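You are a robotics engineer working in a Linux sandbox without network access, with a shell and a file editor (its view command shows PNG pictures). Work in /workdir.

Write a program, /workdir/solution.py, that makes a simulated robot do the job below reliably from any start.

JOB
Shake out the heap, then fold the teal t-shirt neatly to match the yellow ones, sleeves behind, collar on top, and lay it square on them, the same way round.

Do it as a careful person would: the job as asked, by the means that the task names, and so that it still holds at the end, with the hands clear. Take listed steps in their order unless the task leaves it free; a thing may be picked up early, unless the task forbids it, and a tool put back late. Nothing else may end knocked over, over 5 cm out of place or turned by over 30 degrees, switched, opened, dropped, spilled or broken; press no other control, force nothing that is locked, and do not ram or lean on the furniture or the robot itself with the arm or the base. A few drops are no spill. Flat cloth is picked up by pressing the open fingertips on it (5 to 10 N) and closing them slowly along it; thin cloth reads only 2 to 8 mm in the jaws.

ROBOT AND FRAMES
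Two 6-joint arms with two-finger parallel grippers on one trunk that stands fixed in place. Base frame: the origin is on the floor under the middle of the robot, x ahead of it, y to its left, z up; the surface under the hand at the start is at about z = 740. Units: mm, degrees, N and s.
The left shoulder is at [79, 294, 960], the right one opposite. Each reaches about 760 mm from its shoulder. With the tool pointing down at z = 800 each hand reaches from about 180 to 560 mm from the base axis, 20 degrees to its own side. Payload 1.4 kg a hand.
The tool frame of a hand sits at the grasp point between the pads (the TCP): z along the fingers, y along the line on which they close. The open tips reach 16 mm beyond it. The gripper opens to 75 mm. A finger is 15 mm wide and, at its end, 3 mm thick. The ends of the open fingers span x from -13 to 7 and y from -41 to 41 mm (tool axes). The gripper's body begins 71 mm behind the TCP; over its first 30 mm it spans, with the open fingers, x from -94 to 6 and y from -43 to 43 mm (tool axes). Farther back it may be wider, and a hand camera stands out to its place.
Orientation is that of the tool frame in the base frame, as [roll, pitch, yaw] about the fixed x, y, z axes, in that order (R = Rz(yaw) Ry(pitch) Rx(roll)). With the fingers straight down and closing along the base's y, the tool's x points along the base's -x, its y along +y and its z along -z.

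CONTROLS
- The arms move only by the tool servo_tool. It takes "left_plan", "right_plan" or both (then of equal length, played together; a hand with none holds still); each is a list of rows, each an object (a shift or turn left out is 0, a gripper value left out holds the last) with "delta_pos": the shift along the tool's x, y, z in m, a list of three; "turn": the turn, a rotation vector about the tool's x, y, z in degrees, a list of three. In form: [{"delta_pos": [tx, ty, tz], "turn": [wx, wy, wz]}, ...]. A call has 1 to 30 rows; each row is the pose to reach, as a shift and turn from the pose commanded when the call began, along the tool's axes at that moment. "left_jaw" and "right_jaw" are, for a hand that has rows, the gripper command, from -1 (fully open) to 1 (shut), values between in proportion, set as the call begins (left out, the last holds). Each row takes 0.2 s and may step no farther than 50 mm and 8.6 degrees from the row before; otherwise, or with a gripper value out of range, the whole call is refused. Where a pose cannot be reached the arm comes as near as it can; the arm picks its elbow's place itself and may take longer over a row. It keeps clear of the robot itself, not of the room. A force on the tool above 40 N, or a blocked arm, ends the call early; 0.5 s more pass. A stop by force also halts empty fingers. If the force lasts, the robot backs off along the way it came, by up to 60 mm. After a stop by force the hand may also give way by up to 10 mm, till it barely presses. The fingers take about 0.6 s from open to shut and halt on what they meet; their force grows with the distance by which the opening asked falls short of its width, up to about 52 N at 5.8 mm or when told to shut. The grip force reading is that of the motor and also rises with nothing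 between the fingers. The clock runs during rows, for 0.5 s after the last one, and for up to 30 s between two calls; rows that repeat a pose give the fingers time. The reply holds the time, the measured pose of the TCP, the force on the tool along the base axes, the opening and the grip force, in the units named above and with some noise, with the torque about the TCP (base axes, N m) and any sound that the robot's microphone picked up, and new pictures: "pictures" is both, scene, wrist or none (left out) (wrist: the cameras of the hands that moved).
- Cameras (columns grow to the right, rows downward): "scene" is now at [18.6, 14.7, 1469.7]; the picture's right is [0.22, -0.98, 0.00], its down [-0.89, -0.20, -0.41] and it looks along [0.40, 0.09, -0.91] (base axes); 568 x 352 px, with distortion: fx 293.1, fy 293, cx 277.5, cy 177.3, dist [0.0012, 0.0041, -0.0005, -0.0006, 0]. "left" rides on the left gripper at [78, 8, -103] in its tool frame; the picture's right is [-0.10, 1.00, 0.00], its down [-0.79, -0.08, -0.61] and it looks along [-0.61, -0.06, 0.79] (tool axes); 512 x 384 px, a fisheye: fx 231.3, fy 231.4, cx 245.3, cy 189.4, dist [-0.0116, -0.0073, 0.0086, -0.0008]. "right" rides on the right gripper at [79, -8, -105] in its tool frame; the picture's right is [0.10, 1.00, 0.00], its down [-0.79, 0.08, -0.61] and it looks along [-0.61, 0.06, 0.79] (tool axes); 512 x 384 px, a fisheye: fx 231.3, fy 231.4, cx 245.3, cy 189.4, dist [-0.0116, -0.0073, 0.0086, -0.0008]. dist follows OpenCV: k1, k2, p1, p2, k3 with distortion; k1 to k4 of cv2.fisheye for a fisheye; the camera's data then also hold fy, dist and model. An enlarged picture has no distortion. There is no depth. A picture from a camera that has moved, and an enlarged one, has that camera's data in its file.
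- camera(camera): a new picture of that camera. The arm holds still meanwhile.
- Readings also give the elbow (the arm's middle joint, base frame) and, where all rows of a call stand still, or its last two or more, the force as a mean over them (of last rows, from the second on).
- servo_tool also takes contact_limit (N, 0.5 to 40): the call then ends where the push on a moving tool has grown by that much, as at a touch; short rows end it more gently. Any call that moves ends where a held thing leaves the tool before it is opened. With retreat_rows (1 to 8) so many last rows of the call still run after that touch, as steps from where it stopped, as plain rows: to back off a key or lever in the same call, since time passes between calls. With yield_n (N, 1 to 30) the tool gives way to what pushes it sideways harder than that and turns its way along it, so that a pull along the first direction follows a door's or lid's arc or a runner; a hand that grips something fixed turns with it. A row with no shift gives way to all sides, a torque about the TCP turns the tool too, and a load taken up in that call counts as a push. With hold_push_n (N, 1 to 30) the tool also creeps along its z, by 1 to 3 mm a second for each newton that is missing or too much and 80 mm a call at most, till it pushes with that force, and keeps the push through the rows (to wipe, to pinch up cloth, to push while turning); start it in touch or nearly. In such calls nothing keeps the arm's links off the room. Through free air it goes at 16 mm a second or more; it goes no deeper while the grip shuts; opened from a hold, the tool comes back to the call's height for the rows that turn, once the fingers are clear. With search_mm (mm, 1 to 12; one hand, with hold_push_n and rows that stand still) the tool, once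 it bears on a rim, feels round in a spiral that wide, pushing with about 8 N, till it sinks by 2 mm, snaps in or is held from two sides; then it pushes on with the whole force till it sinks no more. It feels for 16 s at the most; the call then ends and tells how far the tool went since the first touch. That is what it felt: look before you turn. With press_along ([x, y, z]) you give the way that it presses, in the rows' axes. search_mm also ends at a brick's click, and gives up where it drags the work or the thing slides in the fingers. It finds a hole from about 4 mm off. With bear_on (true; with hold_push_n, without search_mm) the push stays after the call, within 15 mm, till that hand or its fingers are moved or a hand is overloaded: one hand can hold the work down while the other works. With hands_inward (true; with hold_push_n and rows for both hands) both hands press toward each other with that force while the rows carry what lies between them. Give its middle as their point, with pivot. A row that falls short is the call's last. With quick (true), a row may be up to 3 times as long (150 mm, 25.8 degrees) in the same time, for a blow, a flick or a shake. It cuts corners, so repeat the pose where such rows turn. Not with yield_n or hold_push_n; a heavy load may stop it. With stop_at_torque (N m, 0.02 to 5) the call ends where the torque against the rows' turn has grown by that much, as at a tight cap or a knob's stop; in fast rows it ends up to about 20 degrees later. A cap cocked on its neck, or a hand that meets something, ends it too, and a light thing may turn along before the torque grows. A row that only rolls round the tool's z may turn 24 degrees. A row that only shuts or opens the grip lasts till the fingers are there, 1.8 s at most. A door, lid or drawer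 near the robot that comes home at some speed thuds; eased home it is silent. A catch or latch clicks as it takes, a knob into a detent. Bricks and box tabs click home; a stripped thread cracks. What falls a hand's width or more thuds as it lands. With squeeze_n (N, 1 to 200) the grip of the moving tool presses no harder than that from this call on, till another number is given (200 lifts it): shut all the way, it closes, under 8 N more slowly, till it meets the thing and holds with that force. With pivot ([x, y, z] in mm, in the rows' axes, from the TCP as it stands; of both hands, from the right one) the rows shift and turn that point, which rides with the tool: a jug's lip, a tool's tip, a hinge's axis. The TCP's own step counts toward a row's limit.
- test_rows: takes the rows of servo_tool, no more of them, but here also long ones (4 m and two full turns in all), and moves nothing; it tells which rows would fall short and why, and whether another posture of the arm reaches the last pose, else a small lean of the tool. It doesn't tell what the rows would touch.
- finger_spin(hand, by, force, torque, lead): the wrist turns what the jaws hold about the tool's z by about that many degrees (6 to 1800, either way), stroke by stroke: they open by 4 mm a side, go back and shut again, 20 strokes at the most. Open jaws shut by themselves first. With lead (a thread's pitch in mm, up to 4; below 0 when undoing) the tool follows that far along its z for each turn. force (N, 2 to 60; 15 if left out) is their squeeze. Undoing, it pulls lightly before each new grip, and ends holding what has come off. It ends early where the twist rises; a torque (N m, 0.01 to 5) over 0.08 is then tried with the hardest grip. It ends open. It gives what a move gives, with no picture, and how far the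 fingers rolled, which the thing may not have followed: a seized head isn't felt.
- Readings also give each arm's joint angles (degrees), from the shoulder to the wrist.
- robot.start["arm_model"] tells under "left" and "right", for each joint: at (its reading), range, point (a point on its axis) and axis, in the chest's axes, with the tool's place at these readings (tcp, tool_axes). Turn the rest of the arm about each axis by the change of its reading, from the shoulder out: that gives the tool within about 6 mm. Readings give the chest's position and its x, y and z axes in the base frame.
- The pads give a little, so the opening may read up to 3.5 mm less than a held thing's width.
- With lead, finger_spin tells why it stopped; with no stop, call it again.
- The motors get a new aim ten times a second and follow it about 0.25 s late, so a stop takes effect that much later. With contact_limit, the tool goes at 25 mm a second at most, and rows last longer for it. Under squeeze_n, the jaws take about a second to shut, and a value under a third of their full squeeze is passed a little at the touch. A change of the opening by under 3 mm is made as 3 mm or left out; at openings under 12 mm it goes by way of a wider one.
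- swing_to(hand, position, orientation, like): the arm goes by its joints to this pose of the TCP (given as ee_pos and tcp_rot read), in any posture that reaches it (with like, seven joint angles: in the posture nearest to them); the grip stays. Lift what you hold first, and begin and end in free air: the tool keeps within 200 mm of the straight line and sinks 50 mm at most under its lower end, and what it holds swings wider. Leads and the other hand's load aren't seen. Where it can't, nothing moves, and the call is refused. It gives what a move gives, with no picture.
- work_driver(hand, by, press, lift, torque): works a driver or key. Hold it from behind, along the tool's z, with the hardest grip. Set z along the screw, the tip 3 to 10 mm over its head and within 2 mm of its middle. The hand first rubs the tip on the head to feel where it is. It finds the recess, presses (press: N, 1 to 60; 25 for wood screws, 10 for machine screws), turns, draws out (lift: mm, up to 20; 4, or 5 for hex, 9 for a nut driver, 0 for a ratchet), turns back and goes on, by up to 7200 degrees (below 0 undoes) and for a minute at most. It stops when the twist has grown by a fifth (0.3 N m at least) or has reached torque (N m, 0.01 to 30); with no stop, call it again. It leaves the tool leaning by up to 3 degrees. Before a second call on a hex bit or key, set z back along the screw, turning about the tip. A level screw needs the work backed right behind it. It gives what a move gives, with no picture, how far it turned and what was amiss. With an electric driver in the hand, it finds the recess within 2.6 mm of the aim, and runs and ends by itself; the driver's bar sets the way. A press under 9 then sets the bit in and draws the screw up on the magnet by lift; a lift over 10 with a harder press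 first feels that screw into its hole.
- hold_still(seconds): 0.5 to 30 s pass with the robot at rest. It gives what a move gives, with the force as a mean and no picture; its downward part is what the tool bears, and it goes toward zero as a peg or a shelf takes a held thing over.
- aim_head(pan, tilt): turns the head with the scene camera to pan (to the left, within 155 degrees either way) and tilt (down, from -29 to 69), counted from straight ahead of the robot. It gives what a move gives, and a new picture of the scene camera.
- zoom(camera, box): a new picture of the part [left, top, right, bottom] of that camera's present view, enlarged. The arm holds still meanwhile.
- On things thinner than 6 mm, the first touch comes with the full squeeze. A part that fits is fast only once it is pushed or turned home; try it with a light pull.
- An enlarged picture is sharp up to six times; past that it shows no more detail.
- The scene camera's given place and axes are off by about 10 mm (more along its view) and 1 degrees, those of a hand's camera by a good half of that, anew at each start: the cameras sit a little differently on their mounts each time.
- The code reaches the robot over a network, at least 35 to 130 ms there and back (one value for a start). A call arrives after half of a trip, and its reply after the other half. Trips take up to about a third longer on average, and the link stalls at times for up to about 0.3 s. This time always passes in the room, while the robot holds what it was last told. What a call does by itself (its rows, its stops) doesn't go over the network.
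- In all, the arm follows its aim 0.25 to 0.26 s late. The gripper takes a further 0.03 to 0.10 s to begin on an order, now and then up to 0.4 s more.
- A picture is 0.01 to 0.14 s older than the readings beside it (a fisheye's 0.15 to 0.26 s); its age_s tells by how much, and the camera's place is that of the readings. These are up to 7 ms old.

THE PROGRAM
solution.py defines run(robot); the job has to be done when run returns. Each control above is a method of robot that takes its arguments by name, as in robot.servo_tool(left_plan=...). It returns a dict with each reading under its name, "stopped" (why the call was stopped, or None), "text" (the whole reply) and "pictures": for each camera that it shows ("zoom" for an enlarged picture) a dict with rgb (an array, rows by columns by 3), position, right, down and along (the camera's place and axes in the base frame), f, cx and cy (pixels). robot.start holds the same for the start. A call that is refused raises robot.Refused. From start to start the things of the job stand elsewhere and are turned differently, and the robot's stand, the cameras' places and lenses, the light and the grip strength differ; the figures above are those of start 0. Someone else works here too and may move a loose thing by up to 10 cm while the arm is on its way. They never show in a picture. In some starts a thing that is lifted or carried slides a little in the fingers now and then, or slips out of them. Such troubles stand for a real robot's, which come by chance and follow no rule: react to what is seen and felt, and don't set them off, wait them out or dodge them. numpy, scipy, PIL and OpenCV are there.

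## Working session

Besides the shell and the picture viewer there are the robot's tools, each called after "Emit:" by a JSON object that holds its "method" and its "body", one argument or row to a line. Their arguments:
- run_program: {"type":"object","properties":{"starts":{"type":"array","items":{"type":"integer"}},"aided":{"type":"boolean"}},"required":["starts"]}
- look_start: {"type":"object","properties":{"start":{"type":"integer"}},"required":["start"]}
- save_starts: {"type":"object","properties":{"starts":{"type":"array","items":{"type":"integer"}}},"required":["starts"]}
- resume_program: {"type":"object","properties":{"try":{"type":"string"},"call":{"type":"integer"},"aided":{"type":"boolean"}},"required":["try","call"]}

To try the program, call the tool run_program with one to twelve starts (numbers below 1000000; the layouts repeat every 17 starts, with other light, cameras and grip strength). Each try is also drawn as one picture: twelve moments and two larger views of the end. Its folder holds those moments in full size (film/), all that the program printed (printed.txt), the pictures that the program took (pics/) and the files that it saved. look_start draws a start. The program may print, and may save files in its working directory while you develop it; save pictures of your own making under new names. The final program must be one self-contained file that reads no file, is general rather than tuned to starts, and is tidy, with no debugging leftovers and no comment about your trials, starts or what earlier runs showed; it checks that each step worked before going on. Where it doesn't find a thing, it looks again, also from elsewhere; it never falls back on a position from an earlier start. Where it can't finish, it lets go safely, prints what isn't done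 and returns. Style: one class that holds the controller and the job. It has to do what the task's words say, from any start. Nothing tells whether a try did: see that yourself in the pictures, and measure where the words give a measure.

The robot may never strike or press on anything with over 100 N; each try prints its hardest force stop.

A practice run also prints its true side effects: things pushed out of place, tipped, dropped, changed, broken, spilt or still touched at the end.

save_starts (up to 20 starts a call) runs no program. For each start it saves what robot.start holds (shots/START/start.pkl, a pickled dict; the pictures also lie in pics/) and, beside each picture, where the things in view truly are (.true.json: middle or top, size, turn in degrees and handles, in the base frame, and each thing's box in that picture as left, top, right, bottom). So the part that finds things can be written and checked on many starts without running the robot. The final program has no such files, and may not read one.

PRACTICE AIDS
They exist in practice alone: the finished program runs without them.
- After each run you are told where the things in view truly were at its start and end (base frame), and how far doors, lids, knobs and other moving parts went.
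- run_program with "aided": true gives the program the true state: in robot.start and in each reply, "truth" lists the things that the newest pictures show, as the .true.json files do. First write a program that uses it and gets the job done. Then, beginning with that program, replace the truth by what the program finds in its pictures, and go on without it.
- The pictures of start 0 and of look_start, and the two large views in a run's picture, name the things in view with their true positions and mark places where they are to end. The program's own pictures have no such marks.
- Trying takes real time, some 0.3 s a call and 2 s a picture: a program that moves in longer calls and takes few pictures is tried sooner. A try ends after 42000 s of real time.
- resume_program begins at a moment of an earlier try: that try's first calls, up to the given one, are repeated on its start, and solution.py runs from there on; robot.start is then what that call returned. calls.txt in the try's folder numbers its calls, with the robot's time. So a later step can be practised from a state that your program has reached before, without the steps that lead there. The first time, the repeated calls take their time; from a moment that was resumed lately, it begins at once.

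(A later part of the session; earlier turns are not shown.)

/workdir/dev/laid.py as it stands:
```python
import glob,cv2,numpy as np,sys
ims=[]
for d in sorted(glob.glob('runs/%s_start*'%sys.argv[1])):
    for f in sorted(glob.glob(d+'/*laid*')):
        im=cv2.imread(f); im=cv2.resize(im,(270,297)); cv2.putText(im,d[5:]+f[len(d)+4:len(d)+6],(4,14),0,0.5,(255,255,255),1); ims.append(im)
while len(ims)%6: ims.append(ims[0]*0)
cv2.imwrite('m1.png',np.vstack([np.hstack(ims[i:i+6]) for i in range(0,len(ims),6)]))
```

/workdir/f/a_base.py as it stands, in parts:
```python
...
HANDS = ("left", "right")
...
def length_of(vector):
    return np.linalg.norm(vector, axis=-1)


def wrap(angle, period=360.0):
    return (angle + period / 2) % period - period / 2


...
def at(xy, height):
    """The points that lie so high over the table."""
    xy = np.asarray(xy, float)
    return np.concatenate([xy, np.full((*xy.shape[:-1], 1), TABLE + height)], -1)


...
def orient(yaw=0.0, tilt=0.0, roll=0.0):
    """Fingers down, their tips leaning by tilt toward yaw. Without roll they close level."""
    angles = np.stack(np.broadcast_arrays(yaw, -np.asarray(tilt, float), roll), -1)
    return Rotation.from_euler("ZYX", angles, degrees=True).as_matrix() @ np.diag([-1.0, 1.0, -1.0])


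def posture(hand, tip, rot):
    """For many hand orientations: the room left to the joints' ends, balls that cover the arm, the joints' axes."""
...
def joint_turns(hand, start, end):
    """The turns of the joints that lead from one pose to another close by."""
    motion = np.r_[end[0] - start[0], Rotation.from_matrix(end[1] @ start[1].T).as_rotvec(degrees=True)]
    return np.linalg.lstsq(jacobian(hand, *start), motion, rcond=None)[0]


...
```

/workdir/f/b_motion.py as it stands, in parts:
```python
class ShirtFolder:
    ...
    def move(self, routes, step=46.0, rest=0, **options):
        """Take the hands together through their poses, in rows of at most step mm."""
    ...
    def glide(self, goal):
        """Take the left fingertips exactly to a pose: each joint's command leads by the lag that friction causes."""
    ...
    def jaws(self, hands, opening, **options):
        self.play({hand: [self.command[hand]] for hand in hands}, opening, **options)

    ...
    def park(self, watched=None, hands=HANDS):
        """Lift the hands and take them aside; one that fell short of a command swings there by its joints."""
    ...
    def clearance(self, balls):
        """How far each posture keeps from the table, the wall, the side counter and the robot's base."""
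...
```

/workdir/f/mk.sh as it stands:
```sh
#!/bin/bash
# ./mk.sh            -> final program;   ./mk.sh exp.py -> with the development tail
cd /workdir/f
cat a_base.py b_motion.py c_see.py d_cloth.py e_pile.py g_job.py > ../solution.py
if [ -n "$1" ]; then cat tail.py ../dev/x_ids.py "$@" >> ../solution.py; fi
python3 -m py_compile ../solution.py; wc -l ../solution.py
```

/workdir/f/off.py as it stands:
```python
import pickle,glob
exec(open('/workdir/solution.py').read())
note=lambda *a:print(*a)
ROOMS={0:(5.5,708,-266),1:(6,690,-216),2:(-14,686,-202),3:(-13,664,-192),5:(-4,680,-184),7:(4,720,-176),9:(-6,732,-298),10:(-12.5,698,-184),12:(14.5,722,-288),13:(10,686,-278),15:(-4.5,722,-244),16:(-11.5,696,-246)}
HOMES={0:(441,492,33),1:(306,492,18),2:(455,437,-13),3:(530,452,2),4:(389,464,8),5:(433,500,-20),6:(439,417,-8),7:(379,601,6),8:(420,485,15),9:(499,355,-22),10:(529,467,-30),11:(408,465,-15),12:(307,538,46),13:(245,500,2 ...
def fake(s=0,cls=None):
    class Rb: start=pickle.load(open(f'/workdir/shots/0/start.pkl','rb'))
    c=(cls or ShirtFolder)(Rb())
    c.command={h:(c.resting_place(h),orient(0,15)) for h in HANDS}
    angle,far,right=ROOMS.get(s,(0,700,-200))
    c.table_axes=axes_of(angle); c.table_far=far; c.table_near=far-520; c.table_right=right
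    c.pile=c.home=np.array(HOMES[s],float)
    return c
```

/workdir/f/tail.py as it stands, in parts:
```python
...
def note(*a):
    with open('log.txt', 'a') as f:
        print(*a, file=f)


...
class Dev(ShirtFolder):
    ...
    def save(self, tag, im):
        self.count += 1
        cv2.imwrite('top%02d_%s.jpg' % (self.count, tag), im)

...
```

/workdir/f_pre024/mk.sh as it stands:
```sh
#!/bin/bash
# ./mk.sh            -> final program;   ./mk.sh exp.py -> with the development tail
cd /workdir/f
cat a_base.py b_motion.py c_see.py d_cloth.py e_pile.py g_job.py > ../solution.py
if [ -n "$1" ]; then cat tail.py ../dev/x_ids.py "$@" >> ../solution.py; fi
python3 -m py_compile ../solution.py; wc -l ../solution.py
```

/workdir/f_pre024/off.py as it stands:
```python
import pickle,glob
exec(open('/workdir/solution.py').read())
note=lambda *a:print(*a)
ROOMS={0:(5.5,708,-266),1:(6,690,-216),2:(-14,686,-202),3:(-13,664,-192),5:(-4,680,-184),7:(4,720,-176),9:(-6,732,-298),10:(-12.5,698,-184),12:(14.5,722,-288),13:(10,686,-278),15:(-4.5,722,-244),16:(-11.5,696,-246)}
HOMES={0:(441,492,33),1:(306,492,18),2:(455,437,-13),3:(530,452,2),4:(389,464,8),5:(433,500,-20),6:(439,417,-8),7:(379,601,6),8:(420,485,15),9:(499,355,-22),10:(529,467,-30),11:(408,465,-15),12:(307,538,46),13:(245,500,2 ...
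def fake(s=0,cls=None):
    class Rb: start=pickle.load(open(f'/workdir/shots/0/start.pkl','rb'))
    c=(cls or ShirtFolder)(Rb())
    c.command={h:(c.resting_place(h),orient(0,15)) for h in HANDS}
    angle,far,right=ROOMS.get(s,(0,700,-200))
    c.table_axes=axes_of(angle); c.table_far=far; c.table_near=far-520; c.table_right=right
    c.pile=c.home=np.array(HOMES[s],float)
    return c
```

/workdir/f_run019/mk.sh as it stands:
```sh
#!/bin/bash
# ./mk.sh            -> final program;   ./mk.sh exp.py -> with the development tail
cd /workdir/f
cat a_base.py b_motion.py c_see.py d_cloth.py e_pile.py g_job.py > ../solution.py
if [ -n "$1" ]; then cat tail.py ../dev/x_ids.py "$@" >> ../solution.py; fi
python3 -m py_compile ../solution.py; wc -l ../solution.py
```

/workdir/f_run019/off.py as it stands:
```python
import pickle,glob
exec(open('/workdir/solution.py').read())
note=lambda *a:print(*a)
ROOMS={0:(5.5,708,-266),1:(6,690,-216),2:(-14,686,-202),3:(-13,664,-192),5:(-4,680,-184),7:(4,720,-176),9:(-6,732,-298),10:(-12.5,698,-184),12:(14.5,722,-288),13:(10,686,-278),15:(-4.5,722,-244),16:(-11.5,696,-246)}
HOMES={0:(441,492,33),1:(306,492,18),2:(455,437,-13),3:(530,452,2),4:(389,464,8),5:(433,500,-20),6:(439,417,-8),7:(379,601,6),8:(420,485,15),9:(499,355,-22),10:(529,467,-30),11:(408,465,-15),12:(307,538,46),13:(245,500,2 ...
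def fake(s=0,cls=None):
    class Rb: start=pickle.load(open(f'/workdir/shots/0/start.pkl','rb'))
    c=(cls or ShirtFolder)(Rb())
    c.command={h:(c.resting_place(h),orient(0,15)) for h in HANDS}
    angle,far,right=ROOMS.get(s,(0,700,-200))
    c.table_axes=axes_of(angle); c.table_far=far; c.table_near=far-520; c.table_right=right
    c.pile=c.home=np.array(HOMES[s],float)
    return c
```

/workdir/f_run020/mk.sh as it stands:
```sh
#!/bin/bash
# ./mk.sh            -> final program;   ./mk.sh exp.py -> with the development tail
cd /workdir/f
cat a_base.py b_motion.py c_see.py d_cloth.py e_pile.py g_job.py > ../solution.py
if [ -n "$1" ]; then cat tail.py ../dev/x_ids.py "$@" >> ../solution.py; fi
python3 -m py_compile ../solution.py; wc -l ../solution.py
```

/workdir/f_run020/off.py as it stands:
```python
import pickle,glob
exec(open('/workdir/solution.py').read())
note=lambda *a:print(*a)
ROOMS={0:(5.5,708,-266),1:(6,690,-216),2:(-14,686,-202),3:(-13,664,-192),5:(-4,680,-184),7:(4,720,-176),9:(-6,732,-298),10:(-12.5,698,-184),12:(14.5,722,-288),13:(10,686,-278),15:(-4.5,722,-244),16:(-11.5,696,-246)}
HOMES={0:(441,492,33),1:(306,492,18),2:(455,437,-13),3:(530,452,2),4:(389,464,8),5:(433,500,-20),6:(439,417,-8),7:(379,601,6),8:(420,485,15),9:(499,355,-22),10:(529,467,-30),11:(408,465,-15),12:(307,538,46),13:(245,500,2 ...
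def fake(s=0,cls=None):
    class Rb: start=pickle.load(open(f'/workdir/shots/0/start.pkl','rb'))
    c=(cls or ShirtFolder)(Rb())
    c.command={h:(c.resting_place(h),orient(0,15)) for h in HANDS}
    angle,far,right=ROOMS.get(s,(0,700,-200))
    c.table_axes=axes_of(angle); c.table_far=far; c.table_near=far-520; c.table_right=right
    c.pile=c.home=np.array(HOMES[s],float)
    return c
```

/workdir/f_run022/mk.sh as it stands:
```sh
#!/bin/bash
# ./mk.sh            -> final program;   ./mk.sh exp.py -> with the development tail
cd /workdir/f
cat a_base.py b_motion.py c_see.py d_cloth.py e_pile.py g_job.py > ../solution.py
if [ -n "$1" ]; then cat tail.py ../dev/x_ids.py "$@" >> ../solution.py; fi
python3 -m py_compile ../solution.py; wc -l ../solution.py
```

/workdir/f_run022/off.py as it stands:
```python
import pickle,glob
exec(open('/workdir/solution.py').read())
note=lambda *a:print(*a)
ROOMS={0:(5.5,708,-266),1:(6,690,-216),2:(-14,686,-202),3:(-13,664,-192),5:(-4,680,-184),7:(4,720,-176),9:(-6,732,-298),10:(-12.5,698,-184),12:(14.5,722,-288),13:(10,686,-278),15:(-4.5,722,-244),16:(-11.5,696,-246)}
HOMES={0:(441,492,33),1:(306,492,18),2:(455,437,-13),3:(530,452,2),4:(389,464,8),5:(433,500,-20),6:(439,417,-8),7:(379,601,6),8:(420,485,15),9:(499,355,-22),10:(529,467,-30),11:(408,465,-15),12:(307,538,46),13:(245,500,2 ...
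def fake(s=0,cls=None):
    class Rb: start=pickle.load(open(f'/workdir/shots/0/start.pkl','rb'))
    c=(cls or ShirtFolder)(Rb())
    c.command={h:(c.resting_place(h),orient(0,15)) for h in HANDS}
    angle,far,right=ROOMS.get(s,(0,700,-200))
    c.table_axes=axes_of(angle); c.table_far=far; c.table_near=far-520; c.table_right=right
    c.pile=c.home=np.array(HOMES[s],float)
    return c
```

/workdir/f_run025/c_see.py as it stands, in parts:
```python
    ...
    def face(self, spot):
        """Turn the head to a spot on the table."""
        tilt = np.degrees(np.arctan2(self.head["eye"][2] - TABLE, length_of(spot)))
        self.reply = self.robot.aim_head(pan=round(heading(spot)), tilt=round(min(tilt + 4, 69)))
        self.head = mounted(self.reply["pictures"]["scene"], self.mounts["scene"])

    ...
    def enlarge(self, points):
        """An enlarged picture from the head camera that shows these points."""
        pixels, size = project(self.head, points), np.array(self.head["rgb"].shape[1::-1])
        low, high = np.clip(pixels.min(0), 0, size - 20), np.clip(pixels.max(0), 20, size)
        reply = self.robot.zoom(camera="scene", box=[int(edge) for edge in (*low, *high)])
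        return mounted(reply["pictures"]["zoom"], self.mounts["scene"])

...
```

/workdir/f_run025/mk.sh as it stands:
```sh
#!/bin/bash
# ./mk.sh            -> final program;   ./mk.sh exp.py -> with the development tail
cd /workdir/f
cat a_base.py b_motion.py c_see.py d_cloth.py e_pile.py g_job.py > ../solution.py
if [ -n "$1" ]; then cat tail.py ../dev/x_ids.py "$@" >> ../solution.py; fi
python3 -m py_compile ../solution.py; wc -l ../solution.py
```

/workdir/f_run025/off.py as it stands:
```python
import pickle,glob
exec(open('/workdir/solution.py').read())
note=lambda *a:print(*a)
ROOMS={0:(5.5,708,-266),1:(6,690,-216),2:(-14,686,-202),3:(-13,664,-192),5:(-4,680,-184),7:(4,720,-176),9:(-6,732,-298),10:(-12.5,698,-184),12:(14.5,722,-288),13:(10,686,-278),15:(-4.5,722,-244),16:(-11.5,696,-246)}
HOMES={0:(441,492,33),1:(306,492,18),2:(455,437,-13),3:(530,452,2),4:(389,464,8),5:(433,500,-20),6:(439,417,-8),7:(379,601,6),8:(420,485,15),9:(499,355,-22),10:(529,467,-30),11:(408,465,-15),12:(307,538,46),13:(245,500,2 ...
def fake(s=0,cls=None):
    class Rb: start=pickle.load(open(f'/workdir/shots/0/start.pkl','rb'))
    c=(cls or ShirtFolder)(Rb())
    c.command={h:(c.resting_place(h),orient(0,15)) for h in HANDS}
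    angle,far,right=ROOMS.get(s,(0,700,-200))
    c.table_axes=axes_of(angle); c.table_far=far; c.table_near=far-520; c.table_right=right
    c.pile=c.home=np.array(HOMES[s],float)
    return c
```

Emit:
{"method": "run_program", "body": {
  "starts": [2108,2109,2113,2114,2115,2117,2118,2121,2123,2141,2158,2175],
  "aided": true
}}

```text
start 2108: the program ran to its end; ended at 226 s after 123 calls; force stops 0; side effects: none; picture: runs/029_start2108/film.png
truly, at the start (base frame, mm): teal t-shirt middle [461.0, 77.0, 742.0], its own corners (two of the hem, then the upper outer ends) [[220.0, 230.0, 742.0], [239.0, -102.0, 742.0], [589.0, -169.0, 743.0], [561.0, 335.0, 743.0]], the middle of its top edge [663.0, 88.0, 742.0], 100% lying open; folded yellow t-shirt middle [441.0, 492.0, 771.0], turned -57.0 degrees; folded yellow t-shirt middle [448.0, 497.0, 750.0], turned -60.0 degrees
truly, at the end (base frame, mm): teal t-shirt middle [431.0, 478.0, 792.0], its own corners (two of the hem, then the upper outer ends) [[498.0, 556.0, 783.0], [506.0, 499.0, 783.0], [421.0, 512.0, 782.0], [469.0, 464.0, 790.0]], the middle of its top edge [528.0, 543.0, 783.0], 30% lying open; folded yellow t-shirt middle [434.0, 475.0, 771.0], turned -54.0 degrees; folded yellow t-shirt middle [442.0, 478.0, 750.0], turned -56.0 degrees; tea towel middle [-61.0, 650.0, 913.0], its own corners [[116.0, 552.0, 911.0], [113.0, 556.0, 913.0], [107.0, 555.0, 914.0], [102.0, 554.0, 916.0]], 27% lying open
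truly, parts that move: blender speed dial turns from 0 (shut) to 120 (open) degrees: 0 at the start, 0 to 0 on the way, 0 at the end
The t-shirt lies folded on the pile.

start 2109: the program ran to its end; ended at 710 s after 319 calls; force stops 0; side effects: none; picture: runs/029_start2109/film.png
truly, at the start (base frame, mm): teal t-shirt middle [412.0, 133.0, 742.0], its own corners (two of the hem, then the upper outer ends) [[165.0, 276.0, 742.0], [197.0, -55.0, 742.0], [550.0, -108.0, 743.0], [502.0, 395.0, 743.0]], the middle of its top edge [614.0, 152.0, 742.0], 100% lying open; folded yellow t-shirt middle [306.0, 492.0, 771.0], turned -72.0 degrees; folded yellow t-shirt middle [315.0, 505.0, 750.0], turned -75.0 degrees
truly, at the end (base frame, mm): teal t-shirt middle [341.0, 114.0, 757.0], its own corners (two of the hem, then the upper outer ends) [[384.0, 6.0, 744.0], [392.0, -64.0, 743.0], [336.0, 242.0, 776.0], [332.0, 173.0, 741.0]], the middle of its top edge [354.0, 307.0, 748.0], 39% lying open; folded yellow t-shirt middle [317.0, 489.0, 771.0], turned -69.0 degrees; folded yellow t-shirt middle [326.0, 495.0, 750.0], turned -71.0 degrees
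Not yet right: forced refold
Trouble: the cloth slipped out of the fingers
Not yet right: the t-shirt does not lie folded on the pile
Trouble: a hand could not reach its place
Not yet right: the t-shirt does not lie folded on the pile
Trouble: the t-shirt would not lie open
Not done: the t-shirt does not lie folded on the pile

start 2113: the program ran to its end; ended at 212 s after 118 calls; force stops 0; side effects: none; picture: runs/029_start2113/film.png
truly, at the start (base frame, mm): teal t-shirt middle [427.0, 78.0, 742.0], its own corners (two of the hem, then the upper outer ends) [[221.0, 275.0, 742.0], [174.0, -54.0, 742.0], [505.0, -188.0, 743.0], [575.0, 312.0, 743.0]], the middle of its top edge [628.0, 50.0, 742.0], 100% lying open; folded yellow t-shirt middle [433.0, 500.0, 771.0], turned -110.0 degrees; folded yellow t-shirt middle [443.0, 500.0, 750.0], turned -113.0 degrees
truly, at the end (base frame, mm): teal t-shirt middle [451.0, 484.0, 792.0], its own corners (two of the hem, then the upper outer ends) [[547.0, 478.0, 783.0], [511.0, 444.0, 784.0], [469.0, 511.0, 782.0], [459.0, 437.0, 791.0]], the middle of its top edge [569.0, 456.0, 789.0], 30% lying open; folded yellow t-shirt middle [455.0, 480.0, 771.0], turned -109.0 degrees; folded yellow t-shirt middle [464.0, 473.0, 750.0], turned -108.0 degrees; tea towel middle [23.0, 737.0, 913.0], its own corners [[181.0, 610.0, 911.0], [180.0, 615.0, 913.0], [173.0, 615.0, 914.0], [168.0, 615.0, 916.0]], 27% lying open
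truly, parts that move: blender speed dial turns from 0 (shut) to 120 (open) degrees: 0 at the start, 0 to 0 on the way, 0 at the end
The t-shirt lies folded on the pile.

start 2114: the program ran to its end; ended at 766 s after 356 calls; force stops 0; side effects: none; picture: runs/029_start2114/film.png
truly, at the start (base frame, mm): teal t-shirt middle [467.0, -36.0, 742.0], its own corners (two of the hem, then the upper outer ends) [[263.0, 163.0, 742.0], [213.0, -166.0, 742.0], [542.0, -303.0, 743.0], [618.0, 196.0, 743.0]], the middle of its top edge [667.0, -67.0, 742.0], 100% lying open; folded yellow t-shirt middle [439.0, 417.0, 771.0], turned -98.0 degrees; folded yellow t-shirt middle [451.0, 420.0, 750.0], turned -101.0 degrees
truly, at the end (base frame, mm): teal t-shirt middle [430.0, 404.0, 793.0], its own corners (two of the hem, then the upper outer ends) [[494.0, 396.0, 783.0], [488.0, 354.0, 786.0], [451.0, 427.0, 783.0], [444.0, 375.0, 787.0]], the middle of its top edge [555.0, 391.0, 783.0], 30% lying open; tea towel middle [123.0, 665.0, 913.0], its own corners [[264.0, 520.0, 911.0], [263.0, 525.0, 913.0], [256.0, 526.0, 914.0], [252.0, 527.0, 916.0]], 27% lying open; folded yellow t-shirt middle [439.0, 407.0, 771.0], turned -98.0 degrees; folded yellow t-shirt middle [451.0, 410.0, 750.0], turned -98.0 degrees; blender speed dial middle [225.0, 868.0, 995.0], turned to 0.0 degrees (shut 0.0, open 120.0)
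truly, parts that move: blender speed dial turns from 0 (shut) to 120 (open) degrees: 0 at the start, 0 to 0 on the way, 0 at the end
Trouble: the cloth slipped out of the fingers
Not yet right: the t-shirt does not lie folded on the pile
Not yet right: the t-shirt does not lie folded on the pile
Not done: forced refold

start 2115: the program ran to its end; ended at 619 s after 305 calls; force stops 0; side effects: none; picture: runs/029_start2115/film.png
truly, at the start (base frame, mm): teal t-shirt middle [480.0, 156.0, 742.0], its own corners (two of the hem, then the upper outer ends) [[244.0, 317.0, 742.0], [252.0, -16.0, 742.0], [600.0, -93.0, 743.0], [588.0, 411.0, 743.0]], the middle of its top edge [682.0, 161.0, 742.0], 100% lying open; folded yellow t-shirt middle [379.0, 601.0, 771.0], turned -84.0 degrees; folded yellow t-shirt middle [389.0, 606.0, 750.0], turned -87.0 degrees
truly, at the end (base frame, mm): teal t-shirt middle [372.0, 594.0, 794.0], its own corners (two of the hem, then the upper outer ends) [[410.0, 603.0, 791.0], [411.0, 583.0, 788.0], [391.0, 648.0, 783.0], [380.0, 614.0, 786.0]], the middle of its top edge [500.0, 616.0, 783.0], 31% lying open; folded yellow t-shirt middle [396.0, 593.0, 771.0], turned -81.0 degrees; folded yellow t-shirt middle [407.0, 600.0, 750.0], turned -81.0 degrees; tea towel middle [-37.0, 743.0, 913.0], its own corners [[137.0, 640.0, 911.0], [135.0, 644.0, 913.0], [128.0, 643.0, 914.0], [123.0, 643.0, 916.0]], 27% lying open
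truly, parts that move: blender speed dial turns from 0 (shut) to 120 (open) degrees: 0 at the start, 0 to 0 on the way, 0 at the end
Not yet right: forced refold
The t-shirt lies folded on the pile.

start 2117: the program ran to its end; ended at 712 s after 377 calls; force stops 0; side effects: none; picture: runs/029_start2117/film.png
truly, at the start (base frame, mm): teal t-shirt middle [451.0, -39.0, 742.0], its own corners (two of the hem, then the upper outer ends) [[243.0, 156.0, 742.0], [200.0, -174.0, 742.0], [532.0, -304.0, 743.0], [598.0, 196.0, 743.0]], the middle of its top edge [652.0, -65.0, 742.0], 100% lying open; folded yellow t-shirt middle [499.0, 355.0, 771.0], turned -112.0 degrees; folded yellow t-shirt middle [508.0, 354.0, 750.0], turned -115.0 degrees
truly, at the end (base frame, mm): teal t-shirt middle [400.0, 7.0, 768.0], its own corners (two of the hem, then the upper outer ends) [[413.0, -53.0, 744.0], [384.0, -67.0, 746.0], [425.0, 5.0, 743.0], [363.0, 39.0, 741.0]], the middle of its top edge [457.0, 1.0, 742.0], 18% lying open; tea towel middle [89.0, 612.0, 913.0], its own corners [[242.0, 480.0, 911.0], [240.0, 485.0, 913.0], [234.0, 484.0, 914.0], [229.0, 485.0, 916.0]], 27% lying open; folded yellow t-shirt middle [503.0, 363.0, 771.0], turned -100.0 degrees; folded yellow t-shirt middle [511.0, 358.0, 750.0], turned -100.0 degrees; washing basket middle [576.0, 742.0, 782.0], turned -96.0 degrees; blender middle [183.0, 915.0, 985.0], turned -6.0 degrees; top kitchen unit drawer middle [-43.0, 705.0, 787.0], slid to 0.0 (shut 0.0, open 475.0)
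truly, parts that move: blender speed dial turns from 0 (shut) to 120 (open) degrees: 0 at the start, 0 to 0 on the way, 0 at the end; top kitchen unit drawer slides from 0 (shut) to 475 (open) mm: 0 at the start, 0 to 0 on the way, 0 at the end
Not yet right: the t-shirt is off the pile's edges
Trouble: a hand could not reach its place
Not yet right: the t-shirt does not lie folded on the pile
Not yet right: the t-shirt does not lie folded on the pile
Trouble: the fingers closed on nothing
Not yet right: the t-shirt does not lie folded on the pile
Trouble: the fingers closed on nothing
Not yet right: the t-shirt does not lie folded on the pile
Not done: the t-shirt does not lie folded on the pile

start 2118: the program ran to its end; ended at 572 s after 295 calls; force stops 0; side effects: none; picture: runs/029_start2118/film.png
truly, at the start (base frame, mm): teal t-shirt middle [436.0, -10.0, 742.0], its own corners (two of the hem, then the upper outer ends) [[247.0, 204.0, 742.0], [173.0, -121.0, 742.0], [491.0, -282.0, 743.0], [604.0, 210.0, 743.0]], the middle of its top edge [633.0, -55.0, 742.0], 100% lying open; folded yellow t-shirt middle [530.0, 466.0, 771.0], turned -120.0 degrees; folded yellow t-shirt middle [539.0, 465.0, 750.0], turned -122.0 degrees
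truly, at the end (base frame, mm): teal t-shirt middle [516.0, 475.0, 793.0], its own corners (two of the hem, then the upper outer ends) [[600.0, 479.0, 791.0], [569.0, 411.0, 783.0], [533.0, 498.0, 782.0], [521.0, 444.0, 787.0]], the middle of its top edge [628.0, 426.0, 784.0], 30% lying open; tea towel middle [155.0, 720.0, 913.0], its own corners [[291.0, 571.0, 911.0], [290.0, 576.0, 913.0], [284.0, 576.0, 914.0], [279.0, 578.0, 916.0]], 27% lying open; folded yellow t-shirt middle [524.0, 463.0, 771.0], turned -112.0 degrees; folded yellow t-shirt middle [530.0, 451.0, 750.0], turned -112.0 degrees; blender speed dial middle [263.0, 920.0, 995.0], turned to 0.0 degrees (shut 0.0, open 120.0)
truly, parts that move: blender speed dial turns from 0 (shut) to 120 (open) degrees: 0 at the start, 0 to 0 on the way, 0 at the end
Not yet right: forced refold
The t-shirt lies folded on the pile.

start 2121: the program ran to its end; ended at 207 s after 114 calls; force stops 0; side effects: none; picture: runs/029_start2121/film.png
truly, at the start (base frame, mm): teal t-shirt middle [432.0, 109.0, 742.0], its own corners (two of the hem, then the upper outer ends) [[181.0, 243.0, 742.0], [224.0, -87.0, 742.0], [579.0, -127.0, 743.0], [513.0, 374.0, 743.0]], the middle of its top edge [633.0, 135.0, 742.0], 100% lying open; folded yellow t-shirt middle [245.0, 500.0, 771.0], turned -70.0 degrees; folded yellow t-shirt middle [253.0, 514.0, 750.0], turned -73.0 degrees
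truly, at the end (base frame, mm): teal t-shirt middle [272.0, 496.0, 792.0], its own corners (two of the hem, then the upper outer ends) [[351.0, 580.0, 783.0], [328.0, 512.0, 783.0], [251.0, 534.0, 783.0], [306.0, 486.0, 791.0]], the middle of its top edge [379.0, 544.0, 784.0], 30% lying open; folded yellow t-shirt middle [279.0, 505.0, 771.0], turned -65.0 degrees; folded yellow t-shirt middle [288.0, 512.0, 750.0], turned -68.0 degrees; washing basket middle [299.0, 889.0, 782.0], turned -80.0 degrees
The t-shirt lies folded on the pile.

start 2123: the program ran to its end; ended at 176 s after 98 calls; force stops 3, the hardest at 80 N; side effects: tee pile was pushed out of place; picture: runs/029_start2123/film.png
truly, at the start (base frame, mm): teal t-shirt middle [464.0, 23.0, 742.0], its own corners (two of the hem, then the upper outer ends) [[255.0, 217.0, 742.0], [213.0, -113.0, 742.0], [545.0, -242.0, 743.0], [610.0, 258.0, 743.0]], the middle of its top edge [665.0, -3.0, 742.0], 100% lying open; folded yellow t-shirt middle [525.0, 418.0, 771.0], turned -89.0 degrees; folded yellow t-shirt middle [537.0, 425.0, 750.0], turned -91.0 degrees
truly, at the end (base frame, mm): teal t-shirt middle [434.0, 261.0, 793.0], its own corners (two of the hem, then the upper outer ends) [[505.0, 279.0, 783.0], [514.0, 259.0, 791.0], [442.0, 304.0, 783.0], [447.0, 223.0, 793.0]], the middle of its top edge [555.0, 272.0, 783.0], 29% lying open; tea towel middle [63.0, 673.0, 913.0], its own corners [[220.0, 546.0, 911.0], [218.0, 551.0, 913.0], [211.0, 550.0, 914.0], [207.0, 550.0, 916.0]], 27% lying open; folded yellow t-shirt middle [444.0, 265.0, 771.0], turned -84.0 degrees; folded yellow t-shirt middle [456.0, 276.0, 750.0], turned -87.0 degrees
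truly, parts that move: blender speed dial turns from 0 (shut) to 120 (open) degrees: 0 at the start, 0 to 0 on the way, 0 at the end
Trouble: stopped in row 5 (left hand): the force on the tool passed its limit at 80 N (the readings are from after the stop); the commanded pose is now the measured one
Trouble: stopped in row 5 (left hand): the force on the tool passed its limit at 75 N (the readings are from after the stop); the commanded pose is now the measured one
Trouble: stopped in row 4 (left hand): the force on the tool passed its limit at 68 N (the readings are from after the stop); the commanded pose is now the measured one
Not done: the pile is not back in its place

start 2141: the program ran to its end; ended at 591 s after 252 calls; force stops 1, the hardest at 46 N; side effects: none; picture: runs/029_start2141/film.png
truly, at the start (base frame, mm): teal t-shirt middle [322.0, -147.0, 772.0], its own corners (two of the hem, then the upper outer ends) [[244.0, -135.0, 741.0], [316.0, -141.0, 741.0], [350.0, -253.0, 741.0], [284.0, -60.0, 741.0]], the middle of its top edge [400.0, -186.0, 745.0], 20% lying open; folded yellow t-shirt middle [566.0, 278.0, 771.0], turned -81.0 degrees; folded yellow t-shirt middle [576.0, 285.0, 750.0], turned -84.0 degrees
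truly, at the end (base frame, mm): teal t-shirt middle [340.0, -72.0, 755.0], its own corners (two of the hem, then the upper outer ends) [[364.0, -4.0, 776.0], [369.0, 95.0, 743.0], [357.0, 112.0, 741.0], [314.0, -243.0, 756.0]], the middle of its top edge [412.0, -87.0, 749.0], 34% lying open; tea towel middle [123.0, 664.0, 913.0], its own corners [[262.0, 518.0, 911.0], [262.0, 523.0, 913.0], [255.0, 524.0, 914.0], [250.0, 525.0, 916.0]], 27% lying open; blender speed dial middle [227.0, 866.0, 995.0], turned to 0.0 degrees (shut 0.0, open 120.0); folded yellow t-shirt middle [606.0, 262.0, 771.0], turned -81.0 degrees; folded yellow t-shirt middle [615.0, 270.0, 750.0], turned -83.0 degrees
truly, parts that move: blender speed dial turns from 0 (shut) to 120 (open) degrees: 0 at the start, 0 to 0 on the way, 0 at the end; top kitchen unit drawer slides from 0 (shut) to 475 (open) mm: 0 at the start, 0 to 0 on the way, 0 at the end
Trouble: the cloth slipped out of the fingers
Not yet right: the t-shirt does not lie folded on the pile
Trouble: stopped in row 1 (left hand): the arm was blocked; the commanded pose is now the measured one
Not yet right: the t-shirt does not lie folded on the pile
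Trouble: stopped in row 1 (right hand): the force on the tool passed its limit at 46 N (the readings are from after the stop); the commanded pose is now the measured one
Not yet right: the t-shirt does not lie folded on the pile
Trouble: a hand could not reach its place
Not yet right: the t-shirt does not lie folded on the pile
Trouble: the t-shirt would not lie open
Not done: the t-shirt does not lie folded on the pile

start 2158: the program ran to its end; ended at 782 s after 355 calls; force stops 0; side effects: none; picture: runs/029_start2158/film.png
truly, at the start (base frame, mm): teal t-shirt middle [322.0, -147.0, 772.0], its own corners (two of the hem, then the upper outer ends) [[244.0, -135.0, 741.0], [316.0, -141.0, 741.0], [350.0, -253.0, 741.0], [284.0, -60.0, 741.0]], the middle of its top edge [400.0, -186.0, 745.0], 20% lying open; folded yellow t-shirt middle [566.0, 278.0, 771.0], turned -81.0 degrees; folded yellow t-shirt middle [576.0, 285.0, 750.0], turned -84.0 degrees
truly, at the end (base frame, mm): teal t-shirt middle [545.0, 264.0, 794.0], its own corners (two of the hem, then the upper outer ends) [[604.0, 276.0, 800.0], [583.0, 245.0, 787.0], [534.0, 301.0, 782.0], [592.0, 246.0, 790.0]], the middle of its top edge [672.0, 285.0, 782.0], 32% lying open; tea towel middle [123.0, 664.0, 913.0], its own corners [[262.0, 518.0, 911.0], [262.0, 523.0, 913.0], [255.0, 524.0, 914.0], [250.0, 525.0, 916.0]], 27% lying open; blender speed dial middle [227.0, 866.0, 995.0], turned to 0.0 degrees (shut 0.0, open 120.0); folded yellow t-shirt middle [557.0, 276.0, 771.0], turned -81.0 degrees; folded yellow t-shirt middle [564.0, 282.0, 750.0], turned -83.0 degrees
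truly, parts that move: blender speed dial turns from 0 (shut) to 120 (open) degrees: 0 at the start, 0 to 0 on the way, 0 at the end; top kitchen unit drawer slides from 0 (shut) to 475 (open) mm: 0 at the start, 0 to 0 on the way, 0 at the end
Not yet right: the t-shirt does not lie folded on the pile
The t-shirt lies folded on the pile.

start 2175: the program ran to its end; ended at 782 s after 357 calls; force stops 0; side effects: none; picture: runs/029_start2175/film.png
truly, at the start (base frame, mm): teal t-shirt middle [322.0, -147.0, 772.0], its own corners (two of the hem, then the upper outer ends) [[244.0, -135.0, 741.0], [316.0, -141.0, 741.0], [350.0, -253.0, 741.0], [284.0, -60.0, 741.0]], the middle of its top edge [400.0, -186.0, 745.0], 20% lying open; folded yellow t-shirt middle [566.0, 278.0, 771.0], turned -81.0 degrees; folded yellow t-shirt middle [576.0, 285.0, 750.0], turned -84.0 degrees
truly, at the end (base frame, mm): teal t-shirt middle [545.0, 268.0, 793.0], its own corners (two of the hem, then the upper outer ends) [[629.0, 315.0, 785.0], [579.0, 277.0, 785.0], [535.0, 303.0, 782.0], [598.0, 256.0, 791.0]], the middle of its top edge [669.0, 282.0, 783.0], 31% lying open; tea towel middle [123.0, 664.0, 913.0], its own corners [[262.0, 518.0, 911.0], [262.0, 523.0, 913.0], [255.0, 524.0, 914.0], [250.0, 525.0, 916.0]], 27% lying open; blender speed dial middle [227.0, 866.0, 995.0], turned to 0.0 degrees (shut 0.0, open 120.0); folded yellow t-shirt middle [554.0, 275.0, 771.0], turned -79.0 degrees; folded yellow t-shirt middle [563.0, 280.0, 750.0], turned -82.0 degrees
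truly, parts that move: blender speed dial turns from 0 (shut) to 120 (open) degrees: 0 at the start, 0 to 0 on the way, 0 at the end; top kitchen unit drawer slides from 0 (shut) to 475 (open) mm: 0 at the start, 0 to 0 on the way, 0 at the end
Not yet right: the t-shirt does not lie folded on the pile
The t-shirt lies folded on the pile.
```

```bash
cd /workdir; cp -r f f_run029; python3 dev/laid.py 029; for d in runs/029_*; do echo $(echo $d | cut -c15-) $(grep -E "^OP|LETGO|^LAID|JUDGE" $d/log.txt | sed -e 's/^LAID.*top \([0-9]*\).*/t \1/' -e 's/JUDGE.*edges \(.*\) extremes.*/j \1/' -e 's/JUDGE.*/j X/' -e 's/LETGO/l !/' -e 's/, /,/g' -e 's/\.0//g' | awk '{print $1=="OP"?substr($2,1,4):$2}'); done; sed -n '/^LAID /,$p' runs/029_start2123/log.txt | cut -c1-200 | head -10
```

```text
2108 halv lay_ 41 [[-101,112],[-97,103]] 41
2109 halv lay_ 34 [[-119,96],[-95,91]] 33 draw draw stre open chan ! X stre draw draw stre open chan ! X stre draw ! X
2113 halv lay_ 30 [[-108,112],[-100,102]] 27
2114 halv ! X draw stre open chan halv lay_ 32 X draw draw stre draw stre open chan halv lay_ 38 [[-107,113],[-103,95]] 36
2115 halv lay_ 29 [[-106,101],[-96,99]] 30 draw stre draw stre open halv lay_ 44 [[-126,101],[-89,99]] 40
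2117 halv lay_ 34 [[-117,104],[-112,98]] 34 draw ! ! X stre draw stre open open halv lay_ 39 X draw draw ! X draw ! X
2118 halv lay_ 31 [[-115,103],[-94,105]] 30 draw stre draw stre open halv lay_ 41 [[-112,108],[-94,106]] 41
2121 halv lay_ 39 [[-109,107],[-104,92]] 40
2123 halv lay_ 31 [[-108,107],[-97,94]] 31 ! ! !
2141 draw stre open chan ! X stre open stre ! X open ! X open ! X stre draw stre open chan draw ! X
2158 draw stre open chan open halv lay_ 45 X draw draw stre open chan open halv lay_ 41 [[-123,114],[-109,93]] 40
2175 draw stre open chan halv lay_ 40 X draw draw stre open chan stre open halv lay_ 35 [[-117,113],[-102,97]] 33
LAID centre [-10  -3  11] top 31.0 neck [111  -5   1] corners [62  8] [ 69 -13] [ 2 39] [ -1 -42] open 0.29
  plan 2349 l -153/-30/-10 -153/-35/-10 -159/-35/-10 156/-35/10 156/-20/10 126/-20/10 126/-5/0 126/0/0
  plan 29 l 87/35/-30 97/30/-40 91/15/-40 86/10/-40 86/10/-40 86/10/-20 86/10/-10 86/10/-10
  push [  0.   0.  65. -11.] cost 69 opening 0 91/15/-40
SHORT stopped in row 5 (left hand): the force on the tool passed its limit at 80 N (the readings are from after the stop); the commanded pose is now the measured one []
   at t=152.2 real=1874 | l p=[271 267 751] d=[0 0 0] F=[-1  2  0] w=0.0
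LETGO
  plan 2356 l -153/-30/-10 -153/-35/-10 -159/-35/-10 156/-35/10 156/-20/10 126/-20/10 126/-5/0 126/0/0
  plan 29 l 87/35/-30 97/30/-40 91/15/-40 86/10/-40 86/10/-40 86/10/-20 86/10/-10 86/10/-10
  push [  0.   0.  65. -11.] cost 69 opening 0 91/15/-40
```

View /workdir/m1.png

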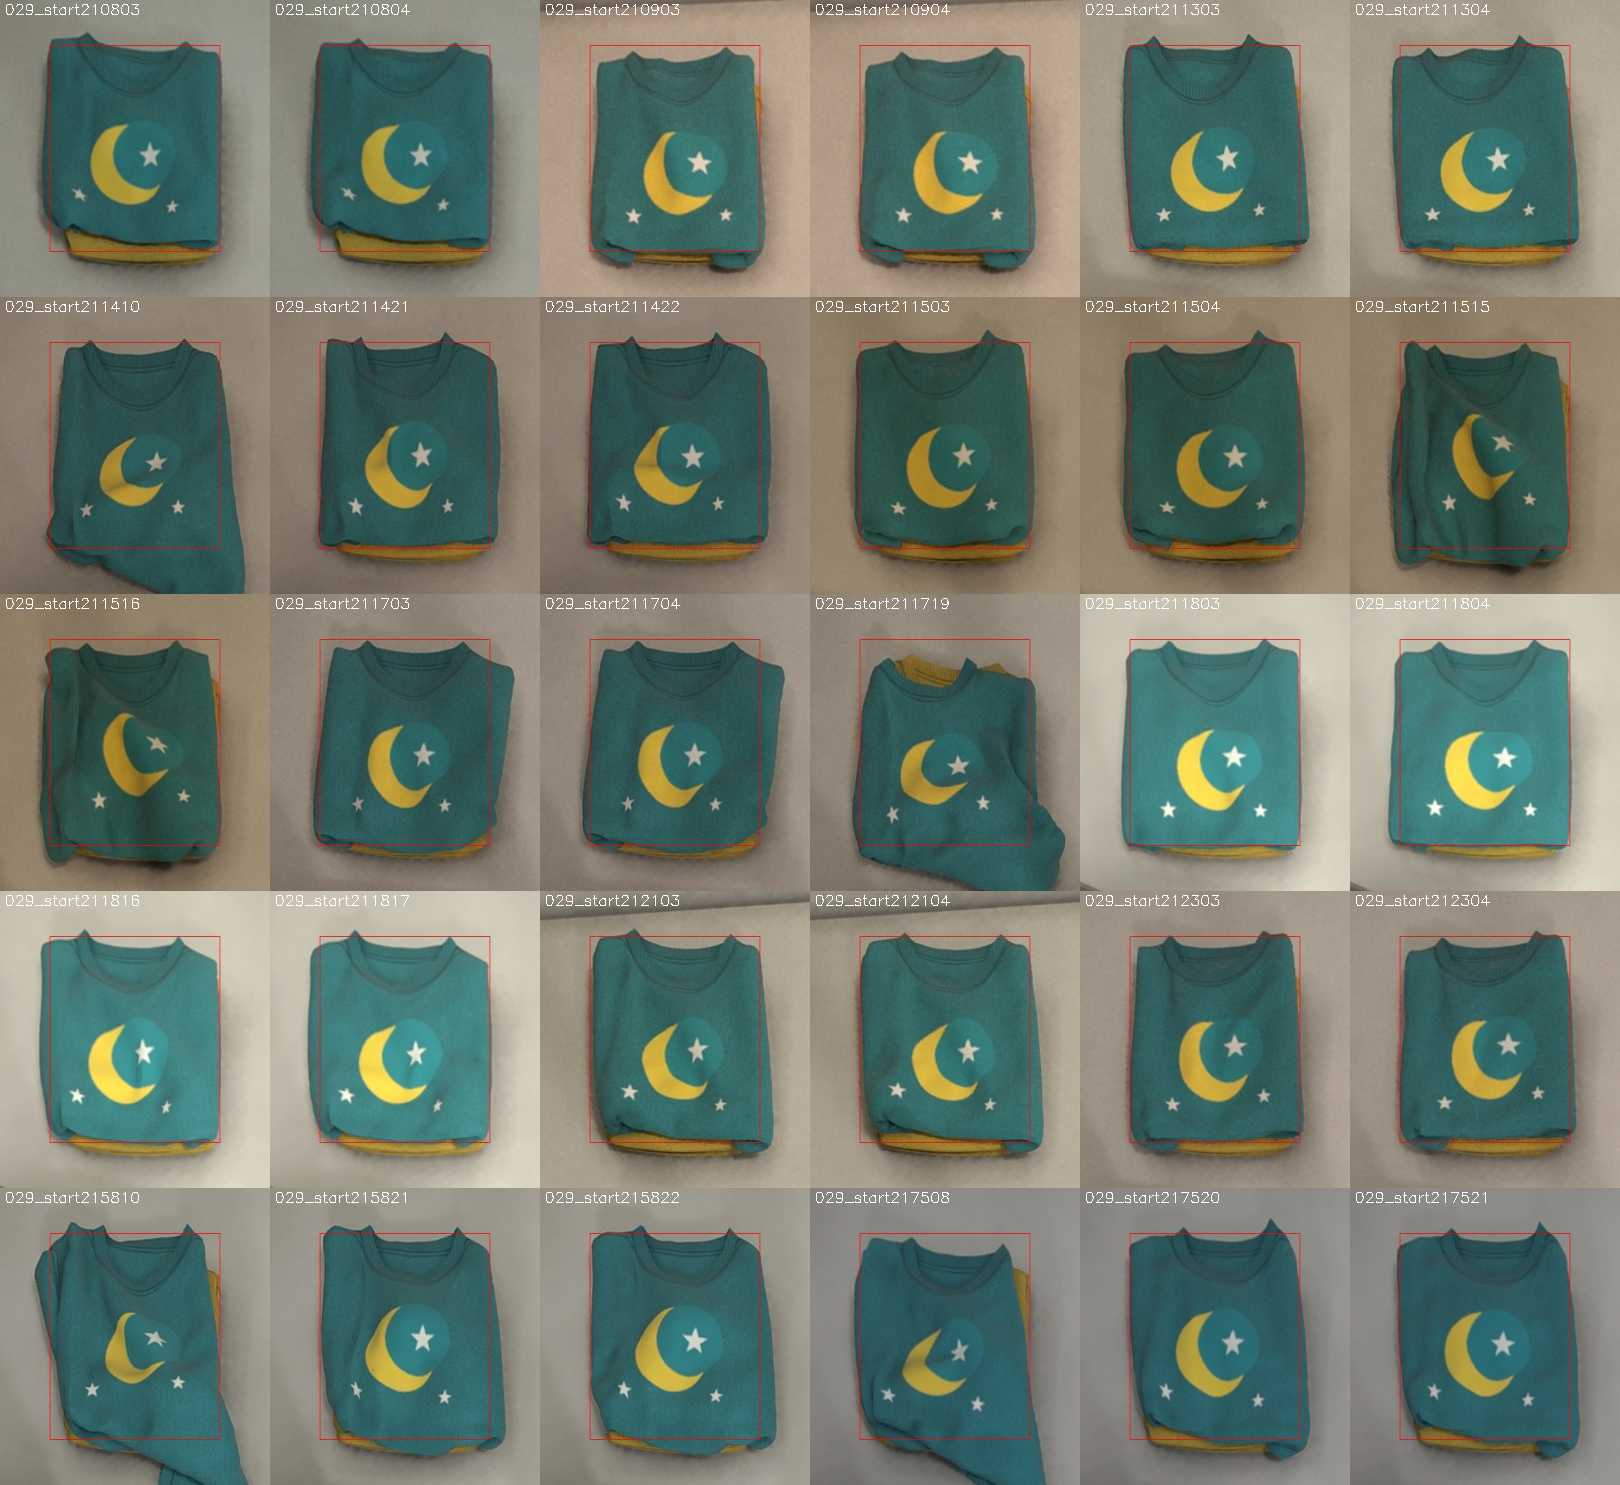

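```bash
cd /workdir; for d in runs/028_start3106 runs/029_*; do echo -n "$(echo $d | cut -c15-) "; grep -E -B3 "OP lay_on_pile" $d/log.txt | grep FIT | sed -e 's/.*gaps//' -e 's/\] \[.*/]/' | tr '\n' ';'; echo; done; cd f; cat > o26.py <<'EOF'
exec(open('off.py').read())
c=fake(16)
am=c.robot.start['arm_model']['left']
print([(j['at'],j['range']) for j in am['joints']] if 'joints' in am else am)
def joints(hand,tip,rot):
    room,balls,axes=posture(hand,tip,rot[None])
    sh,el,fo,wr=[np.ravel(axes[i][0]) for i in (1,2,3,4)]
    out=(wr-sh)*[1,1,0]; out/=length_of(out)
    a=lambda v:np.degrees(np.arctan2(v@out,v[2]))%360
    q2=wrap(a(el-sh)); q3=a(fo-el)-q2+13.76; q4=a(wr-fo)-q2-q3
    return np.r_[q2,q3,q4],room,c.clearance(balls),fo,wr
for tip,o in (((363,217,754),(9,45,0)),((384,231,752),(7,45,0)),((356,225,751),(7,40,0)),((287,260,750),(87,35,-30)),((271,267,751),(87,35,-30)),((310,260,750),(-88,-5,40))):
    print(tip,o,*joints('left',np.array(tip,float),orient(*o)))
g=np.array([363,217,754.]),orient(9,45,0)
m=g[0]+[-27,13,-8],Rotation.from_rotvec([3.5,3.7,-1.3],degrees=True).as_matrix()@g[1]
print(joint_turns('left',g,m), joints('left',*m))
EOF
python3 o26.py; grep -h -B1 "opening 0" ../runs/02[469]_*/log.txt | grep plan | cut -c1-70
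```

```text
3106  5.5 10.0 [201.  207.9];
2108  4.8 15.0 [217.2 212.6];
2109  3.2 10.0 [205.2 216.2];
2113  6.2 14.0 [216.  214.1];
2114  7.7 6.0 [203.3 202.1]; 8.4 9.0 [214.4 208.4];
2115  5.2 19.0 [204.6 216. ]; 6.5 5.0 [210.1 196.5];
2117  5.4 6.0 [205.5 207.6]; 18.7 18.0 [208.1 200.1];
2118  5.2 7.0 [215.2 205.1]; 8.0 10.0 [208.9 207. ];
2121  7.0 20.0 [214.8 214.8];
2123  5.7 10.0 [212.9 209.7];
2141 
2158  10.9 6.0 [203.1 200.6]; 8.7 11.0 [203.4 200.8];
2175  8.2 5.0 [212.4 208.2]; 8.2 8.0 [202.8 208. ];
{'at': [16.33, 13.46, 0.0, 89.55, 77.15, 90.2, 15.82], 'range': [[-148.0, 173.0], [-88.0, 118.0], [0.0, 0.0], [2.0, 175.0], [-88.0, 88.0], [2.0, 178.0], [-118.0, 118.0]], 'point': [[60.0, 300.0, -40.9], [79.2, 294.4, 0.0], [79.2, 294.4, 0.0], [138.1, 277.1, 256.8], [380.2, 206.1, 260.1], [417.9, 195.1, 186.0], [379.9, 206.4, 150.8]], 'axis': [[0.0, 0.0, -1.0], [0.2812, 0.9596, 0.0], [0.0, 0.0, 0.0], [0.2812, 0.9596, 0.0], [0.2812, 0.9596, 0.0], [0.9596, -0.2812, -0.0027], [0.0017, -0.0041, 1.0]], 'slides': [False, False, False, False, False, False, False], 'tcp': [335.7, 207.3, 19.9], 'tool_axes': [[-1.0, 0.0091, 0.0017], [0.0091, 1.0, 0.004], [-0.0017, 0.0041, -1.0]]}
(363, 217, 754) (9, 45, 0) [ 18.8 157.7 -35.9] [14.3] [18.9] [222.  221.8 969.1] [264.3 201.4 911.9]
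(384, 231, 752) (7, 45, 0) [ 21.2 155.4 -38.4] [16.6] [16.9] [238.5 235.6 965.1] [284.8 218.8 909.9]
(356, 225, 751) (7, 40, 0) [ 16.6 156.7 -29.5] [15.3] [28.1] [230.3 231.  976.7] [270.9 214.5 917. ]
(287, 260, 750) (87, 35, -30) [ 12.5 165.6 -11.1] [3.1] [18.9] [179.3 217.4 974.9] [193.  207.9 902.8]
(271, 267, 751) (87, 35, -30) [  9.8 169.1 -10.8] [1.4] [9.8] [164.7 223.8 976.3] [177.  214.9 903.8]
(310, 260, 750) (-88, -5, 40) [ 24.1 169.7 -45.4] [2.3] [6.6] [163.4 225.5 948.7] [194.7 202.9 885.5]
[-0.6 -1.8  3.2  2.8 -0.8  1.7] (array([ 17.3, 160.8, -33.2]), array([11.2]), array([12.2]), array([209.1, 225.7, 969.3]), array([247.2, 206.7, 908.8]))
  plan 24 l -74/-5/30 -74/-5/40 -88/-5/40 -93/0/40 -97/0/40 -97/0/40 -
  plan 39 l -77/-15/30 -77/-20/40 -73/-20/40 -79/-25/40 -69/-25/40 -69
  plan 23 l -81/-5/30 -81/-5/40 -84/-5/40 -87/-5/40 -77/0/40 -67/5/20 
  plan 24 l -74/-5/30 -74/-5/40 -78/-5/40 -92/0/40 -97/0/40 -97/0/40 -
  plan 23 l -70/-5/30 -70/-5/40 -74/-5/40 -78/-5/40 -78/-5/40 -68/0/20
  plan 14 l -66/-10/40 -76/-5/40 -87/0/40 -88/0/40 -88/0/40 -88/0/20 -
  plan 17 l -75/-5/30 -75/-5/40 -78/-5/40 -81/-5/40 -81/-10/40 -81/-5/
  plan 16 l -70/-5/30 -70/-5/40 -74/-5/40 -79/-5/40 -79/-5/40 -69/0/20
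  plan 15 l -80/-5/30 -80/-5/40 -84/-5/40 -88/-10/40 -78/-5/40 -78/0/2
  plan 29 l 87/35/-30 97/30/-40 91/15/-40 86/10/-40 86/10/-40 86/10/-2
  plan 29 l 87/35/-30 97/30/-40 91/15/-40 86/10/-40 86/10/-40 86/10/-2
  plan 29 l 87/35/-30 97/30/-40 91/15/-40 86/10/-40 86/10/-40 86/10/-2
  plan 10 l -73/0/40 -83/0/40 -82/0/40 -82/0/40 -81/0/40 -80/0/40 -80/
  plan 10 l -74/0/40 -84/0/40 -83/0/40 -82/0/40 -82/0/40 -81/0/40 -81/
```

```bash
cd /workdir/f; cat > x30.py <<'EOF'


def run(robot):
    c = Dev(robot)
    c.jaws(HANDS, 0)
    c.park()
    c.table_far = 720
    for xy, o in (((287, 260), (87, 35, -30)), ((363, 217), (9, 45, 0)), ((460, 150), (-10, 50, 0)), ((400, 260), (70, 38, -30))):
        rot = orient(*o)
        c.move({'left': [(at(xy, 190), orient(o[0], 15, 0)), (at(xy, 110), rot), (at(xy, 60), rot)]})
        note('POSE', xy, o)
        try:
            for h in (45, 34, 26, 20, 14, 8):
                c.glide((at(xy, h), rot))
                note('      M', c.reply['left_moment'], 'J', c.reply['left_joint angles'])
                if length_of(np.array(c.reply['left_ft_force'])) > 16:
                    break
        except RuntimeError as e:
            note(e)
        c.face(np.array(xy) - [60, 60])
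        c.save('z', c.enlarge(np.array([at(np.array(xy) + d, 40) for d in ([-200, -200], [-200, 100], [50, 100], [50, -200])]))['rgb'][..., ::-1])
        c.move({'left': [(at(xy, 110), rot), (at(xy, 190), orient(o[0], 15, 0))]})
        c.park()
EOF
./mk.sh x30.py
```

```text
1659 ../solution.py
```

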